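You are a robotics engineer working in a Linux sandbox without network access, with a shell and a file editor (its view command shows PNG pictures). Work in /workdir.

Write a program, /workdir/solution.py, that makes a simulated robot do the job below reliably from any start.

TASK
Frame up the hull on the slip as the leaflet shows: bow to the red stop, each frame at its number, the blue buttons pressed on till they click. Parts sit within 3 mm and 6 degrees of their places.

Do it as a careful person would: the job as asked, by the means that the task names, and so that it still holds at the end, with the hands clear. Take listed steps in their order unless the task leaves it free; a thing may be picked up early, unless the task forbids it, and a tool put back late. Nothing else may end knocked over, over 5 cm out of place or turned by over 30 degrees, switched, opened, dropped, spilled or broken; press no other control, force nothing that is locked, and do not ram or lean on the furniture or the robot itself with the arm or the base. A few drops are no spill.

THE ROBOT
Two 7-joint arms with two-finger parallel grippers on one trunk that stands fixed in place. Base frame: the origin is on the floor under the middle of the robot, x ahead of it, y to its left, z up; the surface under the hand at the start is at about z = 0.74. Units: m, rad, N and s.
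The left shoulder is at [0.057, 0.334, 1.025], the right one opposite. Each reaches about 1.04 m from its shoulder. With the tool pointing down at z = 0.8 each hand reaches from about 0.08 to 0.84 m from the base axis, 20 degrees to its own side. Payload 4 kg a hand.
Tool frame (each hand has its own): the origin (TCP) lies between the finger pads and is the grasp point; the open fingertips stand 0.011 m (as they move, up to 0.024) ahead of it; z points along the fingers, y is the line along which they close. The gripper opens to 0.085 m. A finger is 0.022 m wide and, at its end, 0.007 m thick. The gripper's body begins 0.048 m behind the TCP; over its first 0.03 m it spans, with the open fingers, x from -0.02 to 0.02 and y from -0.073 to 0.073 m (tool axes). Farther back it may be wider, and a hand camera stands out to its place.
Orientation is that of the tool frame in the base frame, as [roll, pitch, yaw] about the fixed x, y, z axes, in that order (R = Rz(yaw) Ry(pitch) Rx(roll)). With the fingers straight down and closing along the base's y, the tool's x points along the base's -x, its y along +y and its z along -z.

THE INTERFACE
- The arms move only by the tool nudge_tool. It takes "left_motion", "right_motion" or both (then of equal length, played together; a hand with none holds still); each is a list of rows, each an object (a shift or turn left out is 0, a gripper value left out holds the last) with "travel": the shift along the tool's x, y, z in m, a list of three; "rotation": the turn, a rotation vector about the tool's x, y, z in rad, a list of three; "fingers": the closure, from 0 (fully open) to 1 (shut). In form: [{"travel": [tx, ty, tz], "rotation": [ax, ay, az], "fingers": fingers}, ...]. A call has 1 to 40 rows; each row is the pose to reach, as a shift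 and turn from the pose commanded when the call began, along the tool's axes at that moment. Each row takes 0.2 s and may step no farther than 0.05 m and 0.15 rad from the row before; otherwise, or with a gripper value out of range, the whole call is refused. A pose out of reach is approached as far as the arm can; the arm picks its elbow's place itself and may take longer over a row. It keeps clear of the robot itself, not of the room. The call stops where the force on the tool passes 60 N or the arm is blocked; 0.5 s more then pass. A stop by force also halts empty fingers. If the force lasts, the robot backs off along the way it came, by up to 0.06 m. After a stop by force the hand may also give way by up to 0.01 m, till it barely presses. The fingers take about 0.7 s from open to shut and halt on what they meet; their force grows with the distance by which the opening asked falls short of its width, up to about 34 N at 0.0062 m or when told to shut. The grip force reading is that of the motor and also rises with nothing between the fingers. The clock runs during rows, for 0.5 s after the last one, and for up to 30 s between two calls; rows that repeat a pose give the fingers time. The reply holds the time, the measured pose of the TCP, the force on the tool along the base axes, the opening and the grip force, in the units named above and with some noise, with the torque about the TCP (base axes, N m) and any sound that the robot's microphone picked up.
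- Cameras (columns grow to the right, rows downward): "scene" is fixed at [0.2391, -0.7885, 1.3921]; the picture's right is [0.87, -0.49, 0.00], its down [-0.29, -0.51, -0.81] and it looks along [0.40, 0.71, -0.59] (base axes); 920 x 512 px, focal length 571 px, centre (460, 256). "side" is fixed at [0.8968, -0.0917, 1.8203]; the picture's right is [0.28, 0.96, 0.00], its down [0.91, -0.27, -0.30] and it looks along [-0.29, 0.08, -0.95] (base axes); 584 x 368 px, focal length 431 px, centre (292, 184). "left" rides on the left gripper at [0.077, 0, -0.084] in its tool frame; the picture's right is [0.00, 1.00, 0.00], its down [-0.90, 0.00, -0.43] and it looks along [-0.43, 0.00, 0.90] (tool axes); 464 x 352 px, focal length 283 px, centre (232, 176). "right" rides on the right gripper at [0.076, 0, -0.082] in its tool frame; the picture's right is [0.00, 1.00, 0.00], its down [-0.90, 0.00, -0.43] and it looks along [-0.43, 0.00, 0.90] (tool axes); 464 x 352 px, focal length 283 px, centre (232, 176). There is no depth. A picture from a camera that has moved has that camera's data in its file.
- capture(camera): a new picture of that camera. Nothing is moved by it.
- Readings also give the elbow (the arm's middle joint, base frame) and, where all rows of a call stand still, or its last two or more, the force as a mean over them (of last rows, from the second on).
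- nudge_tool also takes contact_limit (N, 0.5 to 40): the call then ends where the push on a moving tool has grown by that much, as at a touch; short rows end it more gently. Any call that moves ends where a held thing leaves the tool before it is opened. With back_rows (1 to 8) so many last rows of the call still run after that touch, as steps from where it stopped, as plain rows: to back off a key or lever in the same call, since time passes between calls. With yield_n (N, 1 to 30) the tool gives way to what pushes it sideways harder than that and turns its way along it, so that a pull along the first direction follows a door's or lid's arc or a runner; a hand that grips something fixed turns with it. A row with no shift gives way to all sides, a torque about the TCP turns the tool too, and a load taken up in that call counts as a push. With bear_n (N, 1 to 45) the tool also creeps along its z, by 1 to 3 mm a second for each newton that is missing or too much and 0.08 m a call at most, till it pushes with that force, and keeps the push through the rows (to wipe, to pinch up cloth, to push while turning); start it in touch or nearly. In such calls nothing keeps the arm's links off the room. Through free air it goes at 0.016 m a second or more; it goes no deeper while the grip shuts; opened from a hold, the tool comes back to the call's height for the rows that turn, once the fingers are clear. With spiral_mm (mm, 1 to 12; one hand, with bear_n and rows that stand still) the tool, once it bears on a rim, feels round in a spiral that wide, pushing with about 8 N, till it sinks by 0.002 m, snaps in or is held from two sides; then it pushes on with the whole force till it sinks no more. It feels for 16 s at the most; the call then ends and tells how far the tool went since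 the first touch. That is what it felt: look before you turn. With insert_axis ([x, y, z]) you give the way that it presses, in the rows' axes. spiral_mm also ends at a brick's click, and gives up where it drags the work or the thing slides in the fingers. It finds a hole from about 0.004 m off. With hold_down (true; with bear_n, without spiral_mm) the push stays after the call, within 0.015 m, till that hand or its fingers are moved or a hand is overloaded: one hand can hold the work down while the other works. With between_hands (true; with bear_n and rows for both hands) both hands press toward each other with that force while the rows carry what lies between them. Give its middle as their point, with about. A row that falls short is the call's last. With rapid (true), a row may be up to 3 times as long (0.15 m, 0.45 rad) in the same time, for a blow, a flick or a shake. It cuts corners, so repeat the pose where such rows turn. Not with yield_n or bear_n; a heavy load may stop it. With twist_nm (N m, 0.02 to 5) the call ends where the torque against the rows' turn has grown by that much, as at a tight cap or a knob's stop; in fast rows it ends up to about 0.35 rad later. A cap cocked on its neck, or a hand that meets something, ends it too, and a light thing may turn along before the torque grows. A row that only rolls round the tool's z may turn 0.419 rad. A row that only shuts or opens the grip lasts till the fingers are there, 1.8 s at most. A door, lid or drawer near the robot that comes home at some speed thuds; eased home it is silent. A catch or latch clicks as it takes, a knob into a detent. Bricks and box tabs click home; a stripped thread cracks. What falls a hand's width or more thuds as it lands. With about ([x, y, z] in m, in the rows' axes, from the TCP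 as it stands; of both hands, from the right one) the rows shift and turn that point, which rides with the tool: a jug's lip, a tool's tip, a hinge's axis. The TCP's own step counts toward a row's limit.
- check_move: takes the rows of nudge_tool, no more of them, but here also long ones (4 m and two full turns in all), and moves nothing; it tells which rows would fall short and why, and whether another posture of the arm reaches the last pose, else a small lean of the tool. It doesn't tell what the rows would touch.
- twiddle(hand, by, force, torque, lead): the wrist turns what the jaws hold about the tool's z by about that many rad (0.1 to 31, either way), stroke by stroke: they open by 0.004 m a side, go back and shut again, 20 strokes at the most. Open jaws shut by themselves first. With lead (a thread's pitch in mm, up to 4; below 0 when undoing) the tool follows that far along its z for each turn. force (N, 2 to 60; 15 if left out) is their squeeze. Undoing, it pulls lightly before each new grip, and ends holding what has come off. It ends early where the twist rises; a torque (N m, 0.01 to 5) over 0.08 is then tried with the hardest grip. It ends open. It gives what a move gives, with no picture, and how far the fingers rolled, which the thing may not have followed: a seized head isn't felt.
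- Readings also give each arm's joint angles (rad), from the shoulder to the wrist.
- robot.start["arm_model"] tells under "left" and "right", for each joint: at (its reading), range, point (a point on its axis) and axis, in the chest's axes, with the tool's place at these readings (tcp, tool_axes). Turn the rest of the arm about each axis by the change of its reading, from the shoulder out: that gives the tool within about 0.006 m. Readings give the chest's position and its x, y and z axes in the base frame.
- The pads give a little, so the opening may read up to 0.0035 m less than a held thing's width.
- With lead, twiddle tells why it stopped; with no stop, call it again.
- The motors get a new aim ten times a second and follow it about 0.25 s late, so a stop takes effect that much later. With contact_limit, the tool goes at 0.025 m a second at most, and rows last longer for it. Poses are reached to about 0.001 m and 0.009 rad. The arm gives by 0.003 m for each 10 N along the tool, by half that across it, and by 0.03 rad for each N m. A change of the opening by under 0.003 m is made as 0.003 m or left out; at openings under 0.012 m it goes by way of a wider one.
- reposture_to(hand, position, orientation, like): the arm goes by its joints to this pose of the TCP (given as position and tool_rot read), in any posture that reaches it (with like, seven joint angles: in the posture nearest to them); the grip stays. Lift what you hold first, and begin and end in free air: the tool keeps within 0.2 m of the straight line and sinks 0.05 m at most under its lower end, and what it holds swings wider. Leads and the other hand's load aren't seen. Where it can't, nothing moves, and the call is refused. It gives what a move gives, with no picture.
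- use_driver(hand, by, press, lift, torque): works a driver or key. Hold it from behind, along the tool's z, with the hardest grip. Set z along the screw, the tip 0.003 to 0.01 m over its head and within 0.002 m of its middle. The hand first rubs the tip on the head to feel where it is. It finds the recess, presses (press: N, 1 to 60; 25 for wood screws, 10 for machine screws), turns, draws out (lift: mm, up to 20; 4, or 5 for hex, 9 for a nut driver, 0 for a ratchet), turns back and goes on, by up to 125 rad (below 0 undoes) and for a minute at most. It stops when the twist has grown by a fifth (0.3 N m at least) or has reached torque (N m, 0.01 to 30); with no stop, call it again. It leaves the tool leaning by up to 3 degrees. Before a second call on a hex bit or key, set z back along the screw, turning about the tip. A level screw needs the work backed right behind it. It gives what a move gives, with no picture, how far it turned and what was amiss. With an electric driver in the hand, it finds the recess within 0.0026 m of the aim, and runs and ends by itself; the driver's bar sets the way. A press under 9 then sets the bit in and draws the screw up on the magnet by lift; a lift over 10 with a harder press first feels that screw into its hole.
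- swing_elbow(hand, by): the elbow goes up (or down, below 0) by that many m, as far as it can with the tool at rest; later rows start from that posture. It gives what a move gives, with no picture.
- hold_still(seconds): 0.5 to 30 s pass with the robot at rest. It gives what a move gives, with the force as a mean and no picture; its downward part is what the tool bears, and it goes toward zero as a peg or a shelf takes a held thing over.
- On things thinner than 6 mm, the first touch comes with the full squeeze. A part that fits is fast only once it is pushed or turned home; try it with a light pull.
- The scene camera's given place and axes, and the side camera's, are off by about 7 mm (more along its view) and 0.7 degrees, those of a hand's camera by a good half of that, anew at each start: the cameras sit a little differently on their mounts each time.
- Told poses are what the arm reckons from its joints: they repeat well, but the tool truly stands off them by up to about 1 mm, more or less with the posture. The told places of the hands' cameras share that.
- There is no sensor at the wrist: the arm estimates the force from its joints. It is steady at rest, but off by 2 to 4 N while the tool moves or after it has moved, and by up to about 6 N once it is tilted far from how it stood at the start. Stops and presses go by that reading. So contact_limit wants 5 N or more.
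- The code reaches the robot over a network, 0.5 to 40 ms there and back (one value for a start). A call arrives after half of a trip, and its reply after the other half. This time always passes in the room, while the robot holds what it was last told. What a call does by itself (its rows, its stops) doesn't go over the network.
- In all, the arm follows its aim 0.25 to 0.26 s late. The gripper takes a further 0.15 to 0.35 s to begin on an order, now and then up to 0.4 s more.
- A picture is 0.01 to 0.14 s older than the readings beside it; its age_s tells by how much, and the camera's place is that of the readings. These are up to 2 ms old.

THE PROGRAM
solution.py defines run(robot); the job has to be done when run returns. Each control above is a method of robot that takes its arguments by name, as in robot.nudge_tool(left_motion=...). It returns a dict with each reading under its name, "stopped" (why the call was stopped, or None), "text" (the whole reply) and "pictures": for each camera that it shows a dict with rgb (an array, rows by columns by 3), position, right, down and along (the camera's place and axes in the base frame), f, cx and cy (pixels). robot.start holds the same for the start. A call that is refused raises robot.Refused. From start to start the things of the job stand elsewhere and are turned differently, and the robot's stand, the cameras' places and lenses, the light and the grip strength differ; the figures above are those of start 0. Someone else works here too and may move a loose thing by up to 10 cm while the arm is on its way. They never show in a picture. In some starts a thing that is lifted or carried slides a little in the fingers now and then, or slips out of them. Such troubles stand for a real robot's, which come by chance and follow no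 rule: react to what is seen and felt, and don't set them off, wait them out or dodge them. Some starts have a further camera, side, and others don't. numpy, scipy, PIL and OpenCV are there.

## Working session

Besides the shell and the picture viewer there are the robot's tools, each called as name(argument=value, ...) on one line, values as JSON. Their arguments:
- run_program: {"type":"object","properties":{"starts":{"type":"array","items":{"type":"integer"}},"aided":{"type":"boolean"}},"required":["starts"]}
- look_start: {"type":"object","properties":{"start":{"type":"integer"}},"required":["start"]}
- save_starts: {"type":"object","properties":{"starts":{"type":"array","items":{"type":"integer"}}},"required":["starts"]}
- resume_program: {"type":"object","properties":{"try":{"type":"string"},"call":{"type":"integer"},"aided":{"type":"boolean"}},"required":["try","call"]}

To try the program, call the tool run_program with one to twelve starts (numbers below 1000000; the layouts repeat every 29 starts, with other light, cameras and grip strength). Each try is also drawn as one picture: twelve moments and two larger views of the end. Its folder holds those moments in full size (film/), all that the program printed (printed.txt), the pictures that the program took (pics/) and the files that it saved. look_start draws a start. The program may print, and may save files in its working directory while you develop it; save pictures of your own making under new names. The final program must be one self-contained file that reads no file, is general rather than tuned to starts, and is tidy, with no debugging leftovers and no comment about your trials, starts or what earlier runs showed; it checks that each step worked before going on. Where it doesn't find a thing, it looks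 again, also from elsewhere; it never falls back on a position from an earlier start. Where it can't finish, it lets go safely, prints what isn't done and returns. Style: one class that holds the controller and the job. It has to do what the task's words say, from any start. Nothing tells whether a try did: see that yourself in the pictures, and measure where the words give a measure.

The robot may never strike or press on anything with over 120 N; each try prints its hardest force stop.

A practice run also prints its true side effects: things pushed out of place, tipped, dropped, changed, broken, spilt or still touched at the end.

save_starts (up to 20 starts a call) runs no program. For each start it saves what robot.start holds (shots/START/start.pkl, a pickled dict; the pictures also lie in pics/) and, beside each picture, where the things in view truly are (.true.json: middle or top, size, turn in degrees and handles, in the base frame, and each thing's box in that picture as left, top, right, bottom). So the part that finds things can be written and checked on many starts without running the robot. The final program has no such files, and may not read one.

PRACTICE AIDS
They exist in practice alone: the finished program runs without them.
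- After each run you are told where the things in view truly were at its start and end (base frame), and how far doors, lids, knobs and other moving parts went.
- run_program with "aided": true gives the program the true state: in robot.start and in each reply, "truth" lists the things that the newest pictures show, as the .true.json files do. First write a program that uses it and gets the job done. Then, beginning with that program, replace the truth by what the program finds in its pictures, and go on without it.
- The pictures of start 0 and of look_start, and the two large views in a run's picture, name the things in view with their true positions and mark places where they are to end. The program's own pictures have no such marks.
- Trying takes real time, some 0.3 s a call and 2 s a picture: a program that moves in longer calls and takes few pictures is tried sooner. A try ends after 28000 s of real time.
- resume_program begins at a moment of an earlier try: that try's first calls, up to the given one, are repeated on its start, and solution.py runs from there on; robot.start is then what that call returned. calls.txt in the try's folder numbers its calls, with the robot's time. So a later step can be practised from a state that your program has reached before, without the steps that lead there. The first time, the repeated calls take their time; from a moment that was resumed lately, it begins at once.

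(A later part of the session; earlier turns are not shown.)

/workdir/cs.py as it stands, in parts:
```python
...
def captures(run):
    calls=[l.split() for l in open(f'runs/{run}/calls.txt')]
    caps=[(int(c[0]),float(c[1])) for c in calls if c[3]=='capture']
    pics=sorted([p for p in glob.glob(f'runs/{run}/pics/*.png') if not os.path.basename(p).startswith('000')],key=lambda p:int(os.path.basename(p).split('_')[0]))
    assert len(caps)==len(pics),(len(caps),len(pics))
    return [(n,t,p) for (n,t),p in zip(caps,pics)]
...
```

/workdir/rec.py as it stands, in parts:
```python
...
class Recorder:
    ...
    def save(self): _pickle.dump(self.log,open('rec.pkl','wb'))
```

run_program(starts=[1024,1025,1026,1027,1028,1029,1030,1031,1032,1033])

```text
start 1024: the program ran to its end; ended at 1373 s after 676 calls; force stops 0; side effects: none; picture: runs/030_start1024/film.png
truly, at the start (base frame, m): building slip middle [0.614, 0.086, 0.763], turned 90.0 degrees; keel middle [0.479, 0.062, 0.785], turned -90.0 degrees; hull frame middle [0.453, 0.414, 0.773], turned -90.0 degrees; hull frame middle [0.577, 0.371, 0.773], turned -90.0 degrees; hull frame middle [0.453, 0.328, 0.773], turned -90.0 degrees; hull frame middle [0.577, 0.457, 0.773], turned -90.0 degrees; hull frame middle [0.577, 0.328, 0.773], turned -90.0 degrees; hull frame middle [0.453, 0.371, 0.773], turned -90.0 degrees; hull frame middle [0.577, 0.414, 0.773], turned -90.0 degrees; hull frame middle [0.453, 0.457, 0.773], turned -90.0 degrees; stringer middle [0.333, 0.312, 0.742], turned 101.0 degrees; stringer middle [0.439, 0.07, 0.756], turned -90.0 degrees; aft deck middle [0.473, -0.253, 0.765], turned -90.0 degrees; fore deck middle [0.603, -0.257, 0.765], turned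 -90.0 degrees; deck button middle [0.357, -0.188, 0.748], turned 92.0 degrees; deck button middle [0.356, -0.316, 0.747], turned -4.0 degrees
truly, at the end (base frame, m): building slip middle [0.614, 0.086, 0.763], turned 90.0 degrees; keel middle [0.614, 0.095, 0.805], turned 90.0 degrees; hull frame middle [0.615, -0.065, 0.805], turned -90.0 degrees; hull frame middle [0.614, -0.027, 0.805], turned -90.0 degrees; hull frame middle [0.614, 0.011, 0.805], turned -90.0 degrees; hull frame middle [0.614, 0.049, 0.805], turned -90.0 degrees; hull frame middle [0.614, 0.086, 0.805], turned -90.0 degrees; hull frame middle [0.614, 0.125, 0.805], turned -88.0 degrees; hull frame middle [0.614, 0.163, 0.805], turned -88.0 degrees; hull frame middle [0.613, 0.201, 0.805], turned -90.0 degrees; stringer middle [0.638, 0.068, 0.822], turned -90.0 degrees; stringer middle [0.59, 0.067, 0.822], turned -90.0 degrees; aft deck middle [0.615, 0.006, 0.839], turned 91.0 degrees; fore deck middle [0.613, 0.175, 0.839], turned 90.0 degrees; deck button middle [0.615, -0.046, 0.842], turned -145.0 degrees; deck button middle [0.614, 0.22, 0.842], turned 9.0 degrees
fit_in frame 6: it slipped out of the fingers
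The hull is framed up.

start 1025: the program ran to its end; ended at 1229 s after 612 calls; force stops 0; side effects: none; picture: runs/030_start1025/film.png
truly, at the start (base frame, m): building slip middle [0.637, 0.065, 0.763], turned -90.0 degrees; keel middle [0.529, 0.062, 0.785], turned -90.0 degrees; hull frame middle [0.503, 0.414, 0.773], turned -90.0 degrees; hull frame middle [0.627, 0.371, 0.773], turned -90.0 degrees; hull frame middle [0.503, 0.328, 0.773], turned -90.0 degrees; hull frame middle [0.627, 0.457, 0.773], turned -90.0 degrees; hull frame middle [0.627, 0.328, 0.773], turned -90.0 degrees; hull frame middle [0.503, 0.371, 0.773], turned -90.0 degrees; hull frame middle [0.627, 0.414, 0.773], turned -90.0 degrees; hull frame middle [0.503, 0.457, 0.773], turned -90.0 degrees; stringer middle [0.453, 0.07, 0.756], turned -90.0 degrees; stringer middle [0.489, 0.07, 0.756], turned -90.0 degrees; aft deck middle [0.523, -0.253, 0.765], turned -90.0 degrees; fore deck middle [0.671, -0.318, 0.763], turned 69.0 degrees; deck button middle [0.425, -0.184, 0.755], turned 140.0 degrees; deck button middle [0.424, -0.336, 0.755], turned 127.0 degrees
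truly, at the end (base frame, m): building slip middle [0.637, 0.065, 0.763], turned -90.0 degrees; keel middle [0.637, 0.057, 0.805], turned -90.0 degrees; hull frame middle [0.637, 0.216, 0.805], turned -90.0 degrees; hull frame middle [0.637, 0.179, 0.805], turned -91.0 degrees; hull frame middle [0.637, 0.141, 0.805], turned -90.0 degrees; hull frame middle [0.637, 0.064, 0.805], turned -91.0 degrees; hull frame middle [0.637, 0.026, 0.805], turned -91.0 degrees; hull frame middle [0.637, -0.012, 0.805], turned -91.0 degrees; stringer middle [0.661, 0.083, 0.822], turned -90.0 degrees; stringer middle [0.613, 0.084, 0.822], turned -90.0 degrees; aft deck middle [0.638, 0.145, 0.839], turned -90.0 degrees; fore deck middle [0.637, -0.024, 0.839], turned -90.0 degrees; deck button middle [0.637, 0.198, 0.842], turned 159.0 degrees; deck button middle [0.637, -0.068, 0.842], turned -179.0 degrees; tray middle [0.66, -0.56, 0.755], turned -90.0 degrees; dabber middle [0.67, -0.71, 0.77], turned -90.0 degrees
The hull is framed up.

start 1026: the program ran to its end; ended at 1376 s after 694 calls; force stops 0; side effects: none; picture: runs/030_start1026/film.png
truly, at the start (base frame, m): building slip middle [0.537, 0.015, 0.763], turned -90.0 degrees; keel middle [0.429, 0.012, 0.785], turned -90.0 degrees; hull frame middle [0.403, 0.364, 0.773], turned -90.0 degrees; hull frame middle [0.527, 0.321, 0.773], turned -90.0 degrees; hull frame middle [0.403, 0.278, 0.773], turned -90.0 degrees; hull frame middle [0.527, 0.407, 0.773], turned -90.0 degrees; hull frame middle [0.527, 0.278, 0.773], turned -90.0 degrees; hull frame middle [0.403, 0.321, 0.773], turned -90.0 degrees; hull frame middle [0.527, 0.364, 0.773], turned -90.0 degrees; hull frame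 middle [0.403, 0.407, 0.773], turned -90.0 degrees; stringer middle [0.353, 0.02, 0.756], turned -90.0 degrees; stringer middle [0.389, 0.02, 0.756], turned -90.0 degrees; aft deck middle [0.423, -0.303, 0.765], turned -90.0 degrees; fore deck middle [0.599, -0.328, 0.763], turned 176.0 degrees; deck button middle [0.322, -0.213, 0.755], turned -85.0 degrees; deck button middle [0.318, -0.274, 0.755], turned -33.0 degrees
truly, at the end (base frame, m): building slip middle [0.537, 0.015, 0.763], turned -90.0 degrees; keel middle [0.537, 0.008, 0.805], turned -90.0 degrees; hull frame middle [0.537, 0.168, 0.805], turned -90.0 degrees; hull frame middle [0.537, 0.13, 0.805], turned -90.0 degrees; hull frame middle [0.537, 0.092, 0.805], turned -90.0 degrees; hull frame middle [0.537, 0.054, 0.805], turned -89.0 degrees; hull frame middle [0.537, 0.016, 0.805], turned -89.0 degrees; hull frame middle [0.537, -0.022, 0.805], turned -89.0 degrees; hull frame middle [0.537, -0.06, 0.805], turned -89.0 degrees; hull frame middle [0.537, -0.098, 0.805], turned -90.0 degrees; stringer middle [0.561, 0.035, 0.822], turned -90.0 degrees; stringer middle [0.513, 0.036, 0.822], turned -90.0 degrees; aft deck middle [0.537, 0.098, 0.839], turned -90.0 degrees; fore deck middle [0.538, -0.072, 0.839], turned -90.0 degrees; deck button middle [0.537, 0.149, 0.842], turned 2.0 degrees; deck button middle [0.537, -0.117, 0.842], turned 0.0 degrees
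fit_in port stringer: the fingers met something beside it
The hull is framed up.

start 1027: the program ran to its end; ended at 1298 s after 673 calls; force stops 0; side effects: none; picture: runs/030_start1027/film.png
truly, at the start (base frame, m): building slip middle [0.514, -0.025, 0.763], turned 92.0 degrees; keel middle [0.426, -0.032, 0.785], turned -90.0 degrees; hull frame middle [0.397, 0.32, 0.773], turned -90.0 degrees; hull frame middle [0.522, 0.278, 0.773], turned -90.0 degrees; hull frame middle [0.398, 0.234, 0.773], turned -90.0 degrees; hull frame middle [0.521, 0.364, 0.773], turned -90.0 degrees; hull frame middle [0.522, 0.235, 0.773], turned -90.0 degrees; hull frame middle [0.398, 0.277, 0.773], turned -90.0 degrees; hull frame middle [0.521, 0.321, 0.773], turned -90.0 degrees; hull frame middle [0.397, 0.363, 0.773], turned -90.0 degrees; stringer middle [0.35, -0.024, 0.756], turned -90.0 degrees; stringer middle [0.386, -0.024, 0.756], turned -90.0 degrees; aft deck middle [0.423, -0.346, 0.765], turned -90.0 degrees; fore deck middle [0.631, -0.4, 0.758], turned 34.0 degrees; deck button middle [0.32, -0.363, 0.755], turned -57.0 degrees; deck button middle [0.327, -0.433, 0.755], turned -74.0 degrees
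truly, at the end (base frame, m): building slip middle [0.514, -0.025, 0.763], turned 92.0 degrees; keel middle [0.514, -0.018, 0.805], turned 92.0 degrees; hull frame middle [0.52, -0.177, 0.805], turned 92.0 degrees; hull frame middle [0.519, -0.139, 0.805], turned -88.0 degrees; hull frame middle [0.517, -0.101, 0.805], turned -87.0 degrees; hull frame middle [0.516, -0.063, 0.805], turned -87.0 degrees; hull frame middle [0.514, -0.026, 0.805], turned -87.0 degrees; hull frame middle [0.513, 0.012, 0.805], turned -87.0 degrees; hull frame middle [0.511, 0.05, 0.805], turned -88.0 degrees; hull frame middle [0.51, 0.088, 0.805], turned -88.0 degrees; stringer middle [0.539, -0.045, 0.822], turned -88.0 degrees; stringer middle [0.491, -0.046, 0.822], turned -88.0 degrees; aft deck middle [0.518, -0.107, 0.839], turned 92.0 degrees; fore deck middle [0.511, 0.062, 0.839], turned 93.0 degrees; deck button middle [0.519, -0.158, 0.842], turned -64.0 degrees; deck button middle [0.509, 0.107, 0.842], turned -23.0 degrees
fit_in fore button: it is not where it was
The hull is framed up.

start 1028: the program ran to its end; ended at 1392 s after 693 calls; force stops 0; side effects: none; picture: runs/030_start1028/film.png
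truly, at the start (base frame, m): building slip middle [0.587, -0.035, 0.763], turned -90.0 degrees; keel middle [0.479, -0.038, 0.785], turned -90.0 degrees; hull frame middle [0.453, 0.314, 0.773], turned -90.0 degrees; hull frame middle [0.577, 0.271, 0.773], turned -90.0 degrees; hull frame middle [0.453, 0.228, 0.773], turned -90.0 degrees; hull frame middle [0.577, 0.357, 0.773], turned -90.0 degrees; hull frame middle [0.577, 0.228, 0.773], turned -90.0 degrees; hull frame middle [0.453, 0.271, 0.773], turned -90.0 degrees; hull frame middle [0.577, 0.314, 0.773], turned -90.0 degrees; hull frame middle [0.453, 0.357, 0.773], turned -90.0 degrees; stringer middle [0.381, -0.026, 0.756], turned 90.0 degrees; stringer middle [0.439, -0.03, 0.756], turned -90.0 degrees; aft deck middle [0.473, -0.353, 0.765], turned -90.0 degrees; fore deck middle [0.66, -0.368, 0.759], turned 63.0 degrees; deck button middle [0.354, -0.237, 0.747], turned 79.0 degrees; deck button middle [0.369, -0.35, 0.755], turned 47.0 degrees
truly, at the end (base frame, m): building slip middle [0.587, -0.035, 0.763], turned -90.0 degrees; keel middle [0.587, -0.042, 0.805], turned -90.0 degrees; hull frame middle [0.587, 0.118, 0.805], turned -90.0 degrees; hull frame middle [0.587, 0.08, 0.805], turned -90.0 degrees; hull frame middle [0.587, 0.041, 0.805], turned -90.0 degrees; hull frame middle [0.587, 0.003, 0.805], turned -90.0 degrees; hull frame middle [0.587, -0.034, 0.805], turned -90.0 degrees; hull frame middle [0.587, -0.072, 0.805], turned -90.0 degrees; hull frame middle [0.587, -0.11, 0.805], turned -90.0 degrees; hull frame middle [0.587, -0.148, 0.805], turned 90.0 degrees; stringer middle [0.563, -0.015, 0.822], turned 90.0 degrees; stringer middle [0.611, -0.015, 0.822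], turned -90.0 degrees; aft deck middle [0.587, 0.047, 0.839], turned -90.0 degrees; fore deck middle [0.587, -0.122, 0.839], turned -90.0 degrees; deck button middle [0.587, 0.099, 0.842], turned 133.0 degrees; deck button middle [0.587, -0.167, 0.842], turned 120.0 degrees
fit_in keel: it slipped out of the fingers
fit_in frame 2: it slipped out of the fingers
The hull is framed up.

start 1029: the program ran to its end; ended at 1272 s after 640 calls; force stops 0; side effects: none; picture: runs/030_start1029/film.png
truly, at the start (base frame, m): building slip middle [0.587, 0.015, 0.763], turned -90.0 degrees; keel middle [0.479, 0.012, 0.785], turned -90.0 degrees; hull frame middle [0.453, 0.364, 0.773], turned -90.0 degrees; hull frame middle [0.577, 0.321, 0.773], turned -90.0 degrees; hull frame middle [0.453, 0.278, 0.773], turned -90.0 degrees; hull frame middle [0.577, 0.407, 0.773], turned -90.0 degrees; hull frame middle [0.577, 0.278, 0.773], turned -90.0 degrees; hull frame middle [0.453, 0.321, 0.773], turned -90.0 degrees; hull frame middle [0.577, 0.364, 0.773], turned -90.0 degrees; hull frame middle [0.453, 0.407, 0.773], turned -90.0 degrees; stringer middle [0.403, 0.02, 0.756], turned -90.0 degrees; stringer middle [0.439, 0.02, 0.756], turned -90.0 degrees; aft deck middle [0.473, -0.303, 0.765], turned -90.0 degrees; fore deck middle [0.653, -0.312, 0.761], turned 153.0 degrees; deck button middle [0.384, -0.179, 0.755], turned -128.0 degrees; deck button middle [0.344, -0.301, 0.748], turned -83.0 degrees
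truly, at the end (base frame, m): building slip middle [0.587, 0.015, 0.763], turned -90.0 degrees; keel middle [0.587, 0.007, 0.805], turned -90.0 degrees; hull frame middle [0.587, 0.168, 0.805], turned -90.0 degrees; hull frame middle [0.587, 0.129, 0.805], turned -90.0 degrees; hull frame middle [0.587, 0.091, 0.805], turned -90.0 degrees; hull frame middle [0.587, 0.053, 0.805], turned -90.0 degrees; hull frame middle [0.587, 0.015, 0.805], turned -90.0 degrees; hull frame middle [0.587, -0.023, 0.805], turned -90.0 degrees; hull frame middle [0.587, -0.061, 0.805], turned -90.0 degrees; hull frame middle [0.587, -0.099, 0.805], turned -90.0 degrees; stringer middle [0.563, 0.034, 0.822], turned -90.0 degrees; stringer middle [0.611, 0.034, 0.822], turned -90.0 degrees; aft deck middle [0.587, 0.097, 0.839], turned -90.0 degrees; fore deck middle [0.586, -0.073, 0.839], turned -90.0 degrees; deck button middle [0.587, 0.148, 0.842], turned -71.0 degrees; deck button middle [0.587, -0.118, 0.842], turned 134.0 degrees
The hull is framed up.

start 1030: the program ran to its end; ended at 1220 s after 624 calls; force stops 0; side effects: none; picture: runs/030_start1030/film.png
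truly, at the start (base frame, m): building slip middle [0.637, 0.015, 0.763], turned -90.0 degrees; keel middle [0.529, 0.012, 0.785], turned -90.0 degrees; hull frame middle [0.503, 0.364, 0.773], turned -90.0 degrees; hull frame middle [0.627, 0.321, 0.773], turned -90.0 degrees; hull frame middle [0.503, 0.278, 0.773], turned -90.0 degrees; hull frame middle [0.627, 0.407, 0.773], turned -90.0 degrees; hull frame middle [0.627, 0.278, 0.773], turned -90.0 degrees; hull frame middle [0.503, 0.321, 0.773], turned -90.0 degrees; hull frame middle [0.627, 0.364, 0.773], turned -90.0 degrees; hull frame middle [0.503, 0.407, 0.773], turned -90.0 degrees; stringer middle [0.424, 0.247, 0.756], turned 95.0 degrees; stringer middle [0.489, 0.02, 0.756], turned -90.0 degrees; aft deck middle [0.523, -0.302, 0.765], turned -90.0 degrees; fore deck middle [0.698, -0.35, 0.763], turned -176.0 degrees; deck button middle [0.399, -0.169, 0.748], turned 118.0 degrees; deck button middle [0.405, -0.298, 0.747], turned -172.0 degrees
truly, at the end (base frame, m): building slip middle [0.637, 0.015, 0.763], turned -90.0 degrees; keel middle [0.637, 0.007, 0.805], turned -90.0 degrees; hull frame middle [0.637, 0.167, 0.805], turned -90.0 degrees; hull frame middle [0.637, 0.129, 0.805], turned -90.0 degrees; hull frame middle [0.637, 0.091, 0.805], turned -90.0 degrees; hull frame middle [0.637, 0.053, 0.805], turned -90.0 degrees; hull frame middle [0.637, 0.015, 0.805], turned -90.0 degrees; hull frame middle [0.637, -0.022, 0.805], turned -90.0 degrees; hull frame middle [0.637, -0.099, 0.805], turned -90.0 degrees; stringer middle [0.613, 0.035, 0.822], turned 90.0 degrees; stringer middle [0.66, 0.034, 0.822], turned -90.0 degrees; aft deck middle [0.637, 0.097, 0.839], turned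 -90.0 degrees; fore deck middle [0.638, -0.073, 0.839], turned -90.0 degrees; deck button middle [0.637, 0.148, 0.842], turned 165.0 degrees; deck button middle [0.637, -0.118, 0.842], turned -177.0 degrees; tray middle [0.66, -0.61, 0.755], turned -90.0 degrees
The hull is framed up.

start 1031: the program ran to its end; ended at 1221 s after 620 calls; force stops 0; side effects: none; picture: runs/030_start1031/film.png
truly, at the start (base frame, m): building slip middle [0.56, 0.113, 0.763], turned 88.0 degrees; keel middle [0.479, 0.112, 0.785], turned -90.0 degrees; hull frame middle [0.453, 0.464, 0.773], turned -90.0 degrees; hull frame middle [0.577, 0.421, 0.773], turned -90.0 degrees; hull frame middle [0.453, 0.378, 0.773], turned -90.0 degrees; hull frame middle [0.577, 0.507, 0.773], turned -90.0 degrees; hull frame middle [0.577, 0.378, 0.773], turned -90.0 degrees; hull frame middle [0.453, 0.421, 0.773], turned -90.0 degrees; hull frame middle [0.577, 0.464, 0.773], turned -90.0 degrees; hull frame middle [0.453, 0.507, 0.773], turned -90.0 degrees; stringer middle [0.39, 0.005, 0.756], turned -90.0 degrees; stringer middle [0.439, 0.12, 0.756], turned -90.0 degrees; aft deck middle [0.473, -0.203, 0.765], turned -90.0 degrees; fore deck middle [0.615, -0.246, 0.765], turned -78.0 degrees; deck button middle [0.387, -0.285, 0.755], turned -12.0 degrees; deck button middle [0.496, -0.312, 0.755], turned 1.0 degrees
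truly, at the end (base frame, m): building slip middle [0.56, 0.113, 0.763], turned 88.0 degrees; keel middle [0.56, 0.121, 0.805], turned 88.0 degrees; hull frame middle [0.555, -0.039, 0.805], turned -92.0 degrees; hull frame middle [0.556, -0.001, 0.805], turned -92.0 degrees; hull frame middle [0.558, 0.037, 0.805], turned -92.0 degrees; hull frame middle [0.559, 0.075, 0.805], turned -92.0 degrees; hull frame middle [0.56, 0.113, 0.805], turned -92.0 degrees; hull frame middle [0.561, 0.151, 0.805], turned -92.0 degrees; hull frame middle [0.562, 0.189, 0.805], turned -92.0 degrees; hull frame middle [0.564, 0.227, 0.805], turned -92.0 degrees; stringer middle [0.535, 0.094, 0.822], turned -92.0 degrees; stringer middle [0.583, 0.092, 0.822], turned -92.0 degrees; aft deck middle [0.558, 0.031, 0.839], turned 88.0 degrees; fore deck middle [0.563, 0.201, 0.839], turned 88.0 degrees; deck button middle [0.556, -0.02, 0.842], turned -25.0 degrees; deck button middle [0.564, 0.246, 0.842], turned 15.0 degrees
The hull is framed up.

start 1032: the program ran to its end; ended at 1381 s after 693 calls; force stops 0; side effects: none; picture: runs/030_start1032/film.png
truly, at the start (base frame, m): building slip middle [0.567, 0.037, 0.763], turned 81.0 degrees; keel middle [0.429, 0.012, 0.785], turned -90.0 degrees; hull frame middle [0.403, 0.364, 0.773], turned -90.0 degrees; hull frame middle [0.527, 0.321, 0.773], turned -90.0 degrees; hull frame middle [0.403, 0.278, 0.773], turned -90.0 degrees; hull frame middle [0.527, 0.407, 0.773], turned -90.0 degrees; hull frame middle [0.527, 0.278, 0.773], turned -90.0 degrees; hull frame middle [0.403, 0.321, 0.773], turned -90.0 degrees; hull frame middle [0.527, 0.364, 0.773], turned -90.0 degrees; hull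 frame middle [0.403, 0.407, 0.773], turned -90.0 degrees; stringer middle [0.353, 0.02, 0.756], turned -90.0 degrees; stringer middle [0.389, 0.02, 0.756], turned -90.0 degrees; aft deck middle [0.423, -0.303, 0.765], turned -90.0 degrees; fore deck middle [0.553, -0.307, 0.765], turned -90.0 degrees; deck button middle [0.335, -0.252, 0.755], turned -150.0 degrees; deck button middle [0.308, -0.355, 0.748], turned -82.0 degrees
truly, at the end (base frame, m): building slip middle [0.567, 0.037, 0.763], turned 81.0 degrees; keel middle [0.568, 0.045, 0.805], turned 81.0 degrees; hull frame middle [0.544, -0.113, 0.805], turned -99.0 degrees; hull frame middle [0.55, -0.075, 0.805], turned -98.0 degrees; hull frame middle [0.556, -0.037, 0.805], turned -98.0 degrees; hull frame middle [0.561, 0.0, 0.805], turned -99.0 degrees; hull frame middle [0.567, 0.037, 0.805], turned -99.0 degrees; hull frame middle [0.573, 0.075, 0.805], turned -99.0 degrees; hull frame middle [0.579, 0.113, 0.805], turned -99.0 degrees; hull frame middle [0.585, 0.15, 0.805], turned -99.0 degrees; stringer middle [0.54, 0.022, 0.822], turned -99.0 degrees; stringer middle [0.588, 0.015, 0.822], turned -99.0 degrees; aft deck middle [0.555, -0.043, 0.839], turned 81.0 degrees; fore deck middle [0.581, 0.125, 0.839], turned 81.0 degrees; deck button middle [0.587, 0.169, 0.842], turned -90.0 degrees; deck button middle [0.547, -0.094, 0.842], turned 36.0 degrees
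fit_in fore button: it is not where it was
The hull is framed up.

start 1033: the program ran to its end; ended at 1345 s after 688 calls; force stops 0; side effects: none; picture: runs/030_start1033/film.png
truly, at the start (base frame, m): building slip middle [0.576, -0.057, 0.763], turned -90.0 degrees; keel middle [0.429, -0.088, 0.785], turned -90.0 degrees; hull frame middle [0.403, 0.264, 0.773], turned -90.0 degrees; hull frame middle [0.527, 0.221, 0.773], turned -90.0 degrees; hull frame middle [0.403, 0.178, 0.773], turned -90.0 degrees; hull frame middle [0.527, 0.307, 0.773], turned -90.0 degrees; hull frame middle [0.527, 0.178, 0.773], turned -90.0 degrees; hull frame middle [0.403, 0.221, 0.773], turned -90.0 degrees; hull frame middle [0.527, 0.264, 0.773], turned -90.0 degrees; hull frame middle [0.403, 0.307, 0.773], turned -90.0 degrees; stringer middle [0.338, -0.112, 0.756], turned 89.0 degrees; stringer middle [0.389, -0.08, 0.756], turned -90.0 degrees; aft deck middle [0.423, -0.403, 0.765], turned -90.0 degrees; fore deck middle [0.604, -0.43, 0.761], turned -50.0 degrees; deck button middle [0.297, -0.45, 0.748], turned 85.0 degrees; deck button middle [0.3, -0.476, 0.748], turned -94.0 degrees
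truly, at the end (base frame, m): building slip middle [0.576, -0.057, 0.763], turned -90.0 degrees; keel middle [0.576, -0.064, 0.805], turned -90.0 degrees; hull frame middle [0.576, 0.096, 0.805], turned -90.0 degrees; hull frame middle [0.576, 0.058, 0.805], turned -92.0 degrees; hull frame middle [0.576, 0.02, 0.805], turned -92.0 degrees; hull frame middle [0.576, -0.018, 0.805], turned -90.0 degrees; hull frame middle [0.576, -0.056, 0.805], turned -89.0 degrees; hull frame middle [0.576, -0.094, 0.805], turned -90.0 degrees; hull frame middle [0.576, -0.132, 0.805], turned -90.0 degrees; hull frame middle [0.576, -0.17, 0.805], turned 90.0 degrees; stringer middle [0.552, -0.037, 0.822], turned 90.0 degrees; stringer middle [0.6, -0.038, 0.822], turned -90.0 degrees; aft deck middle [0.575, 0.025, 0.839], turned -90.0 degrees; fore deck middle [0.576, -0.144, 0.839], turned -90.0 degrees; deck button middle [0.576, 0.077, 0.842], turned -133.0 degrees; deck button middle [0.576, -0.189, 0.842], turned 15.0 degrees
The hull is framed up.
```

View /workdir/runs/030_start1025/film.png

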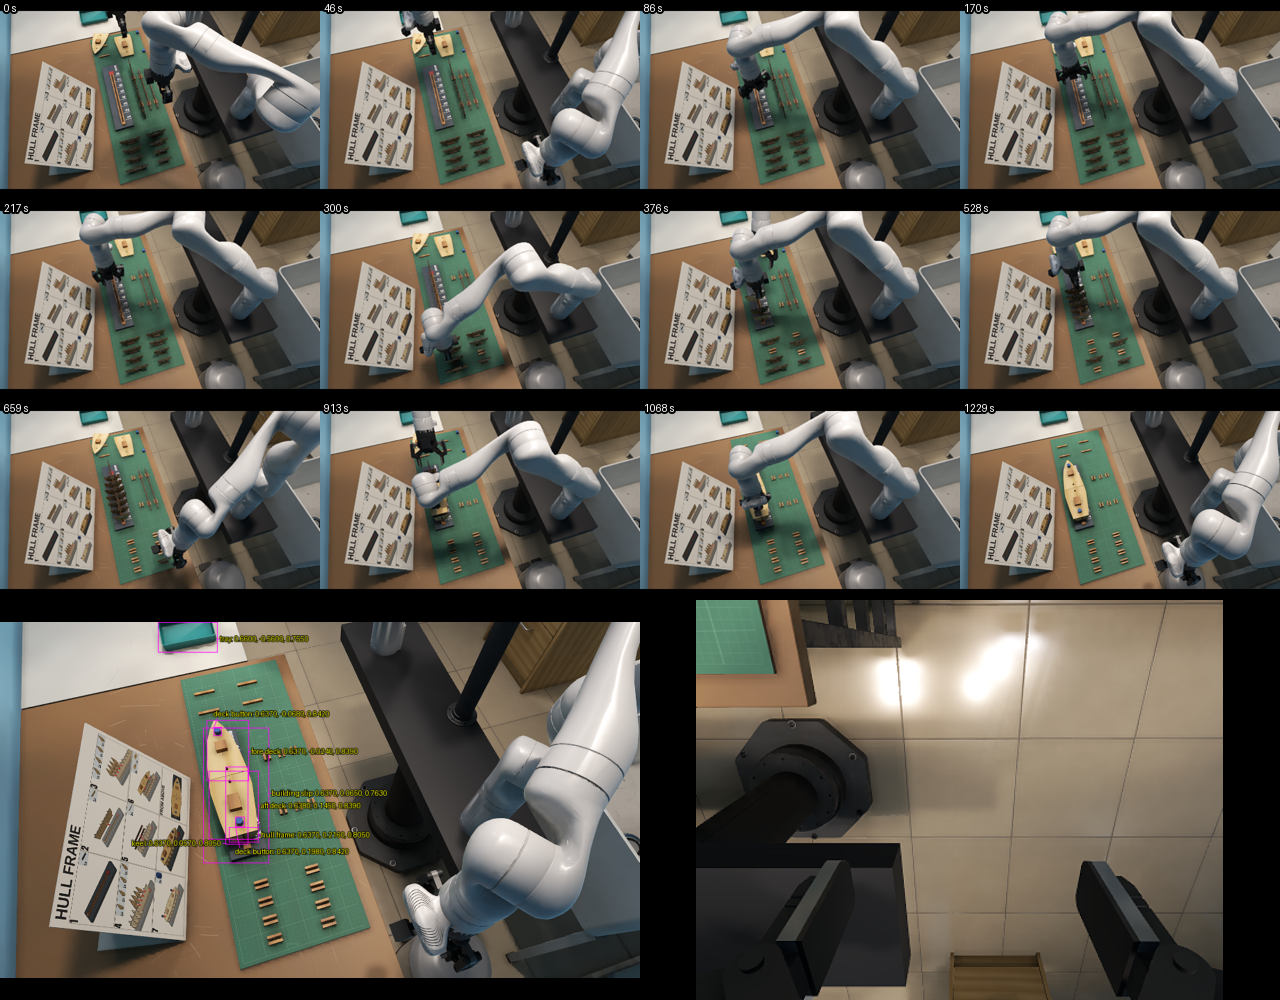

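View /workdir/runs/030_start1030/film.png

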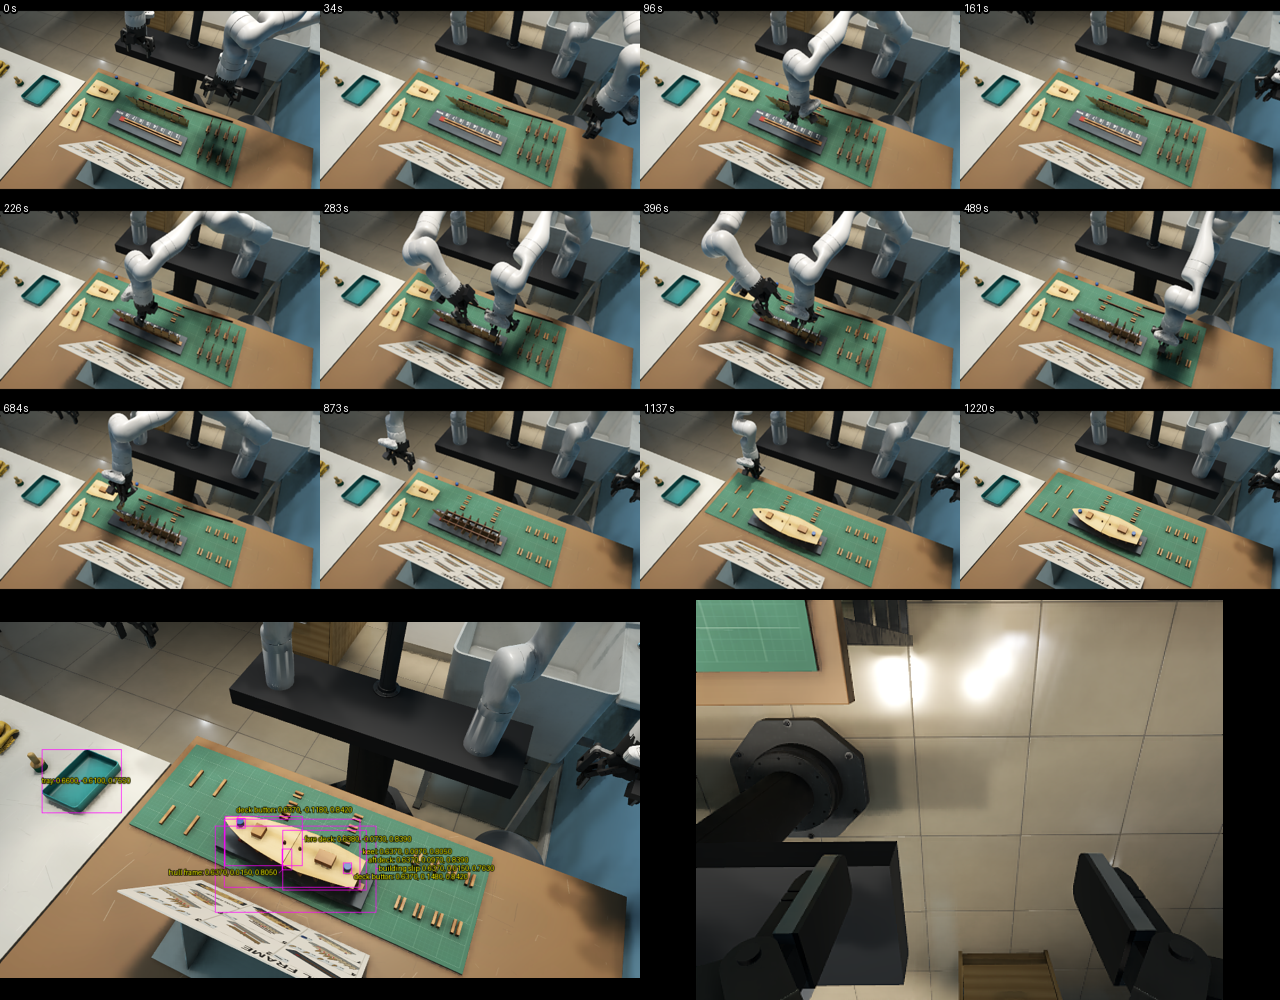

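```bash
cd /workdir; ls runs/030_start1025 runs/030_start1025/film; ls runs/030_start1025/pics | tail -12; ls runs/030_start1030/pics | tail -12; cat cs.py
```

```text
runs/030_start1025:
calls.txt
film
film.png
pics
printed.txt
solution.py

runs/030_start1025/film:
00_0s.png
01_46s.png
02_86s.png
03_170s.png
04_217s.png
05_300s.png
06_376s.png
07_528s.png
08_659s.png
09_913s.png
10_1068s.png
11_1229s.png
644_right.json
644_right.png
645_left.json
645_left.png
651_left.json
651_left.png
654_left.json
654_left.png
659_right.json
659_right.png
662_right.json
662_right.png
655_right.json
655_right.png
656_left.json
656_left.png
661_left.json
661_left.png
664_left.json
664_left.png
670_right.json
670_right.png
673_right.json
673_right.png
import sys,glob,os,json
from PIL import Image, ImageDraw
def captures(run):
    calls=[l.split() for l in open(f'runs/{run}/calls.txt')]
    caps=[(int(c[0]),float(c[1])) for c in calls if c[3]=='capture']
    pics=sorted([p for p in glob.glob(f'runs/{run}/pics/*.png') if not os.path.basename(p).startswith('000')],key=lambda p:int(os.path.basename(p).split('_')[0]))
    assert len(caps)==len(pics),(len(caps),len(pics))
    return [(n,t,p) for (n,t),p in zip(caps,pics)]
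if __name__=='__main__':
    run=sys.argv[1]; want=[int(a) for a in sys.argv[2:]]
    c=[x for x in captures(run) if x[0] in want]; k=1.35; w,h=int(464*k),int(352*k); n=3 if len(c)>4 else 2
    im=Image.new('RGB',(w*n,h*((len(c)+n-1)//n)))
    for i,(m,t,p) in enumerate(c):
        q=Image.open(p).convert('RGB').point(lambda v:255*(v/255)**0.7).resize((w,h),Image.LANCZOS); ImageDraw.Draw(q).text((4,4),f'{m} {t} {os.path.basename(p)}',fill=(255,0,0)); im.paste(q,((i%n)*w,(i//n)*h))
        print(m,json.load(open(p[:-3]+'json'))['position'])
    im.save('tmp/cs.png')
```

```bash
cd /workdir && ls runs/030_start1030/film && python -c "
from PIL import Image
import glob
a=Image.open('runs/030_start1025/film/08_659s.png'); print(a.size)
b=Image.open(glob.glob('runs/030_start1030/film/09_*')[0]); print(b.size)
def crop(im,box):
    w,h=im.size; s=w/320
    return im.crop([int(v*s) for v in box]).convert('RGB').point(lambda v:255*(v/255)**0.7)
A=crop(a,(80,25,170,125)).resize((630,700),Image.LANCZOS)
B=crop(b,(100,70,200,150)).resize((875,700),Image.LANCZOS)
im=Image.new('RGB',(1505,700)); im.paste(A,(0,0)); im.paste(B,(630,0)); im.save('tmp/chk.png')
"
```

```text
00_0s.png
01_34s.png
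02_96s.png
03_161s.png
04_226s.png
05_283s.png
06_396s.png
07_489s.png
08_684s.png
09_873s.png
10_1137s.png
11_1220s.png
(640, 400)
(640, 400)
```

View /workdir/tmp/chk.png

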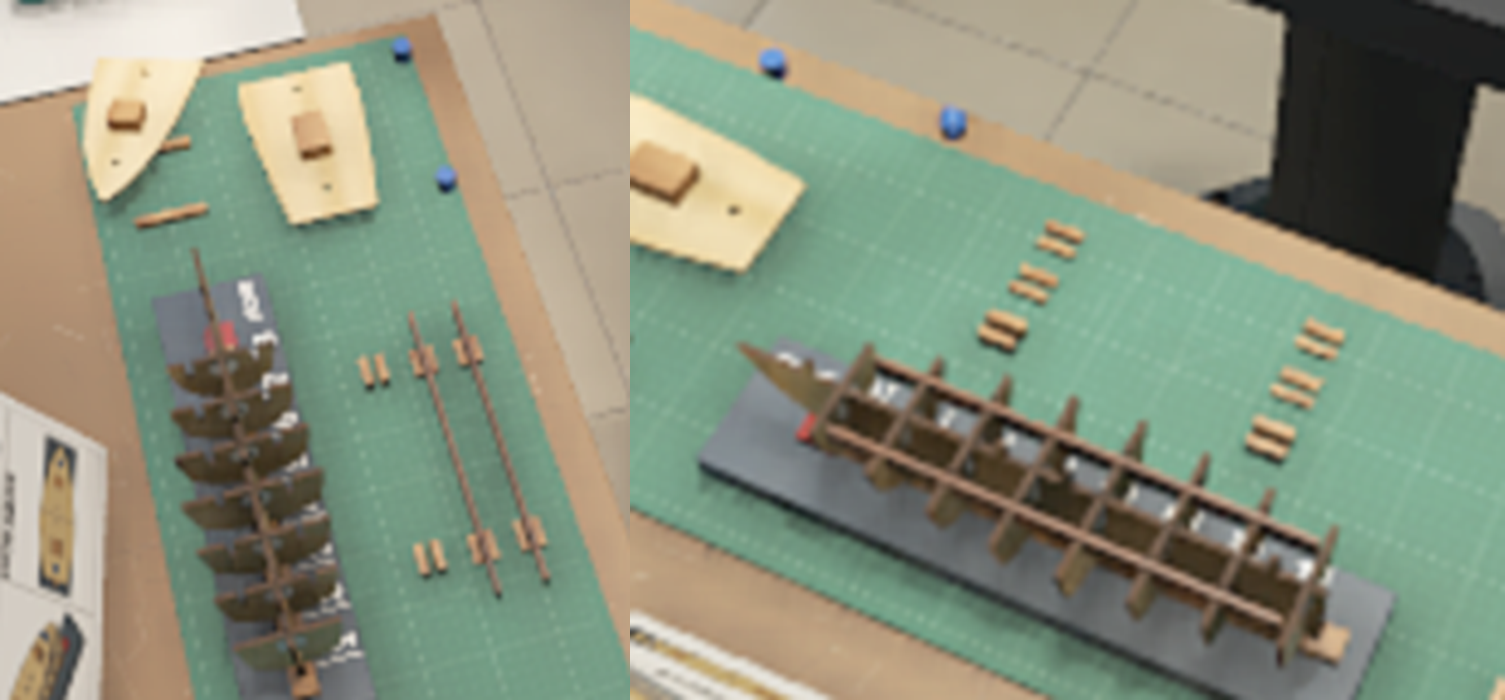

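```bash
cd /workdir && python -c "
from cs import captures
for n,t,p in captures('030_start1025'):
    if 659<t<920: print(n,t,p.split('/')[-1])
"
```

```text
329 660.2 369_left.png
332 666.0 372_left.png
343 688.7 383_left.png
344 688.8 384_right.png
351 702.3 392_left.png
352 702.4 393_right.png
358 748.5 400_left.png
361 751.7 403_left.png
364 754.3 406_left.png
367 761.5 409_left.png
377 781.4 420_left.png
378 781.4 421_right.png
385 792.4 428_left.png
386 792.5 429_right.png
391 808.1 434_left.png
394 811.5 437_left.png
397 814.2 440_left.png
400 821.2 443_left.png
411 841.0 455_left.png
412 841.1 456_right.png
420 853.1 464_left.png
421 853.1 465_right.png
426 865.0 470_left.png
429 867.6 474_left.png
432 874.1 477_left.png
441 894.6 486_left.png
442 894.6 487_right.png
449 902.8 494_left.png
450 902.9 495_right.png
456 910.5 501_left.png
457 910.6 502_right.png
```

```bash
cd /workdir && python cs.py 030_start1025 358 361 391 394 426 429
```

```text
358 [0.3646, -0.0082, 0.9938]
361 [0.544, -0.0078, 0.9894]
391 [0.4, -0.0072, 0.9927]
394 [0.5801, -0.0075, 0.9911]
426 [0.434, -0.2821, 1.0162]
429 [0.5237, -0.2818, 1.0167]
```

View /workdir/tmp/cs.png

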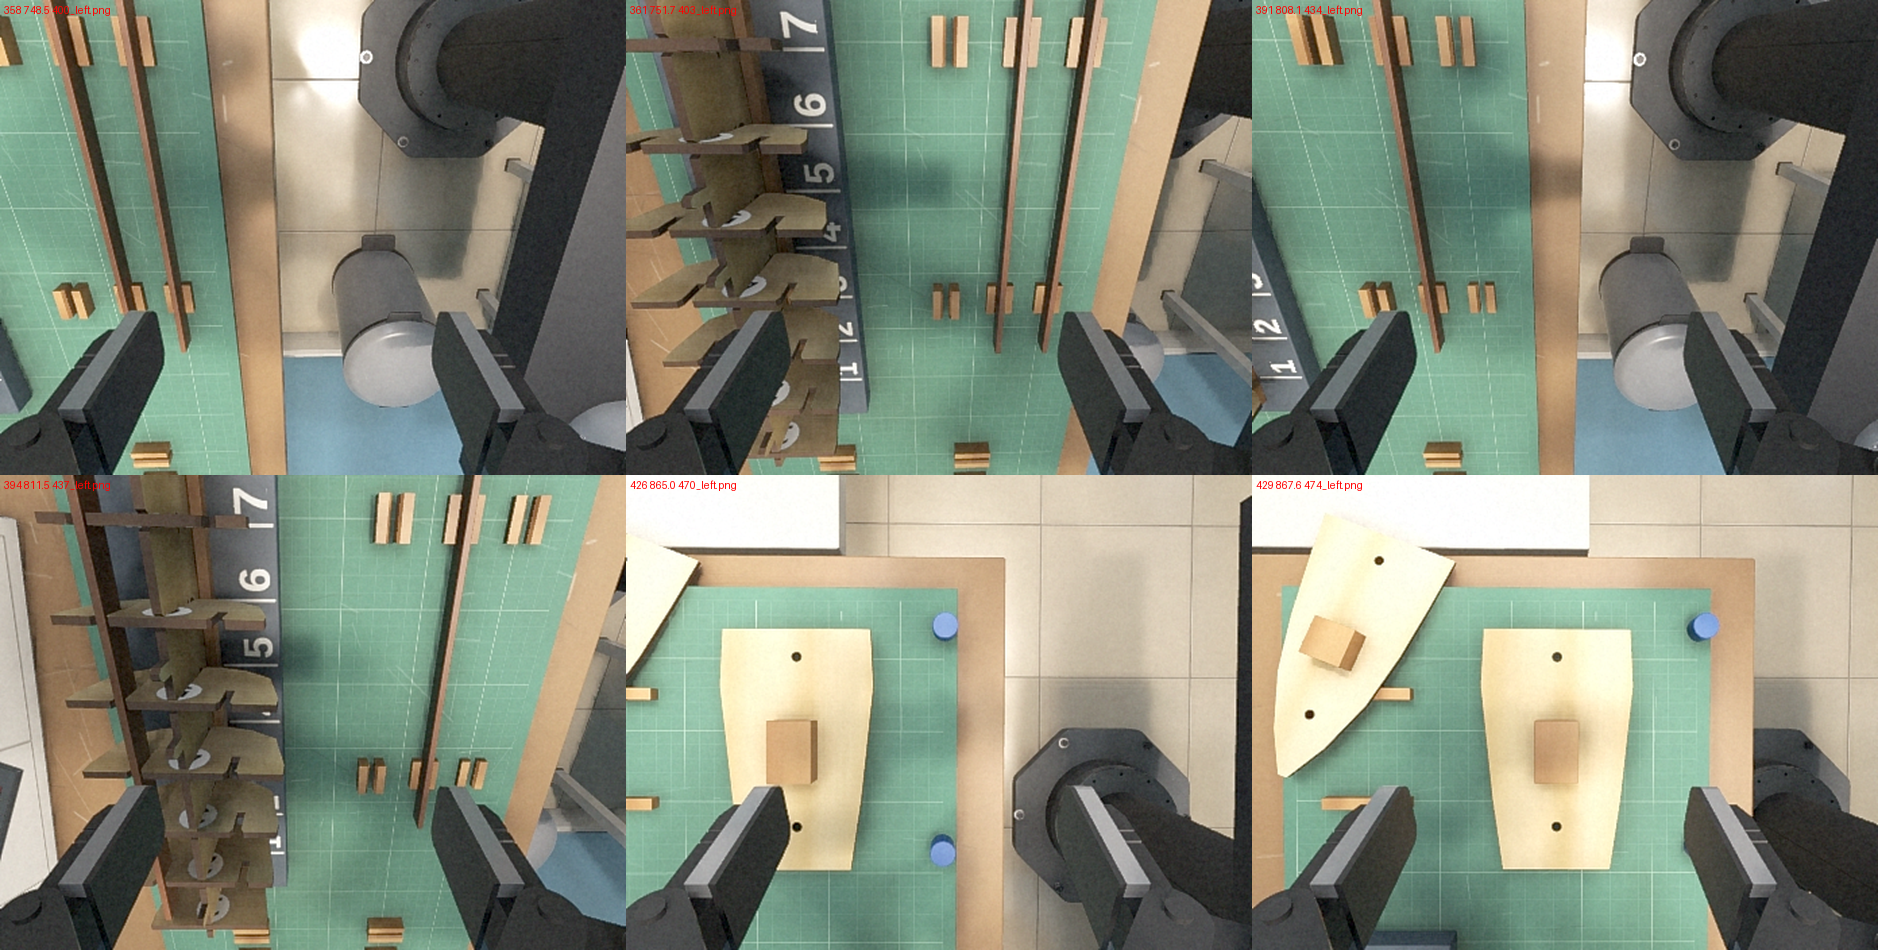

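```bash
cd /workdir && python cs.py 030_start1025 351 352 420 421
```

```text
351 [0.6723, -0.0513, 0.9911]
352 [0.6747, -0.2638, 1.0138]
420 [0.615, 0.0063, 0.985]
421 [0.3536, -0.0089, 1.0495]
```

View /workdir/tmp/cs.png

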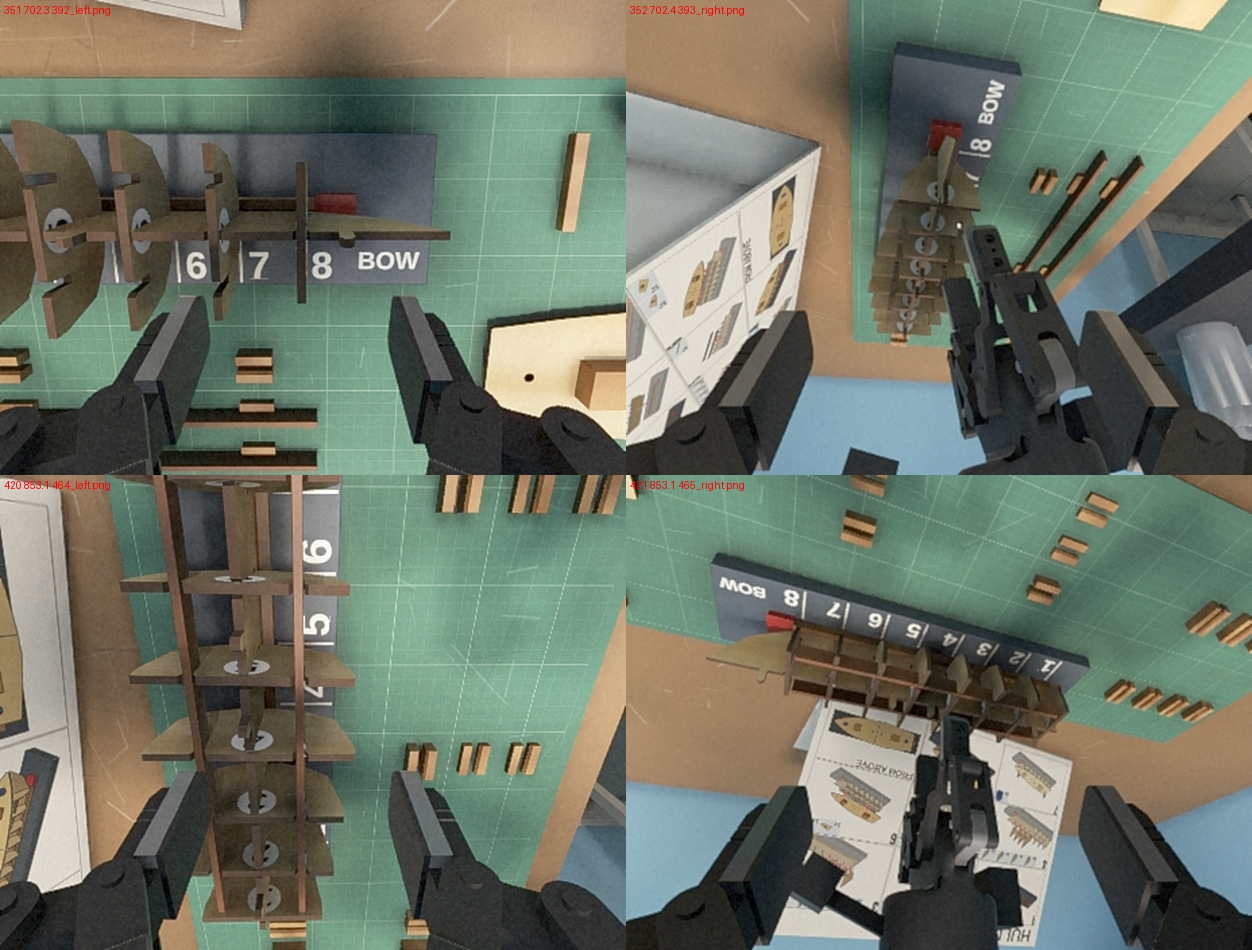

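```bash
cd /workdir; sed -n 52,75p runs/027_start1017/calls.txt | cut -c1-160; cmp solution.py tmp/final_b.py && echo same
```

```text
52 169.7 s capture
53 171.2 s reposture_to
54 172.2 s hold_still
55 172.2 s capture
56 174.3 s nudge_tool
57 177.1 s nudge_tool
58 177.1 s capture
59 180.6 s nudge_tool
60 182.1 s nudge_tool
61 183.8 s nudge_tool
62 185.6 s nudge_tool
63 187.2 s reposture_to
64 188.8 s hold_still
65 190.1 s nudge_tool
66 198.5 s reposture_to
67 208.0 s reposture_to
68 209.9 s nudge_tool
69 210.9 s hold_still
70 211.0 s capture
71 214.8 s reposture_to
72 215.8 s hold_still
73 215.9 s capture
74 219.2 s reposture_to
75 220.3 s hold_still
same
```

resume_program(try="027_start1017", call=65)

```text
start 1017: the program crashed; ended at 190 s after 0 calls; force stops 0; side effects: none; picture: runs/031_start1017/film.png
truly, at the start (base frame, m): building slip middle [0.637, 0.065, 0.763], turned -90.0 degrees; keel middle [0.529, 0.062, 0.785], turned -90.0 degrees; hull frame middle [0.503, 0.414, 0.773], turned -90.0 degrees; hull frame middle [0.627, 0.371, 0.773], turned -90.0 degrees; hull frame middle [0.503, 0.328, 0.773], turned -90.0 degrees; hull frame middle [0.627, 0.457, 0.773], turned -90.0 degrees; hull frame middle [0.627, 0.328, 0.773], turned -90.0 degrees; hull frame middle [0.503, 0.371, 0.773], turned -90.0 degrees; hull frame middle [0.627, 0.414, 0.773], turned -90.0 degrees; hull frame middle [0.503, 0.457, 0.773], turned -90.0 degrees; stringer middle [0.428, 0.019, 0.756], turned -81.0 degrees; stringer middle [0.489, 0.07, 0.756], turned -90.0 degrees; aft deck middle [0.523, -0.252, 0.765], turned -90.0 degrees; fore deck middle [0.692, -0.221, 0.764], turned 177.0 degrees; deck button middle [0.441, -0.271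, 0.755], turned 105.0 degrees; deck button middle [0.411, -0.373, 0.747], turned -23.0 degrees
truly, at the end (base frame, m): building slip middle [0.637, 0.065, 0.763], turned -90.0 degrees; keel middle [0.601, 0.056, 0.773], turned -90.0 degrees; hull frame middle [0.503, 0.414, 0.773], turned -90.0 degrees; hull frame middle [0.627, 0.371, 0.773], turned -90.0 degrees; hull frame middle [0.503, 0.328, 0.773], turned -90.0 degrees; hull frame middle [0.627, 0.457, 0.773], turned -90.0 degrees; hull frame middle [0.627, 0.328, 0.773], turned -90.0 degrees; hull frame middle [0.503, 0.371, 0.773], turned -90.0 degrees; hull frame middle [0.627, 0.414, 0.773], turned -90.0 degrees; hull frame middle [0.503, 0.457, 0.773], turned -90.0 degrees; stringer middle [0.428, 0.019, 0.756], turned -81.0 degrees; stringer middle [0.489, 0.07, 0.756], turned -90.0 degrees; aft deck middle [0.523, -0.252, 0.765], turned -90.0 degrees; fore deck middle [0.692, -0.221, 0.764], turned 177.0 degrees; deck button middle [0.441, -0.271, 0.755], turned 105.0 degrees; deck button middle [0.411, -0.373, 0.747], turned -23.0 degrees
Traceback (most recent call last):
  File "solution.py", line 2299, in run
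    Shipwright(robot).build()
    ~~~~~~~~~~^^^^^^^
  File "solution.py", line 1094, in __init__
    self.mounts = {hand: Record(T=inverse(self.tool(hand)) @ make_view(robot.start["pictures"][hand]).told)
                                                                       ~~~~~~~~~~~~~~~~~~~~~~~^^^^^^
KeyError: 'left'
```

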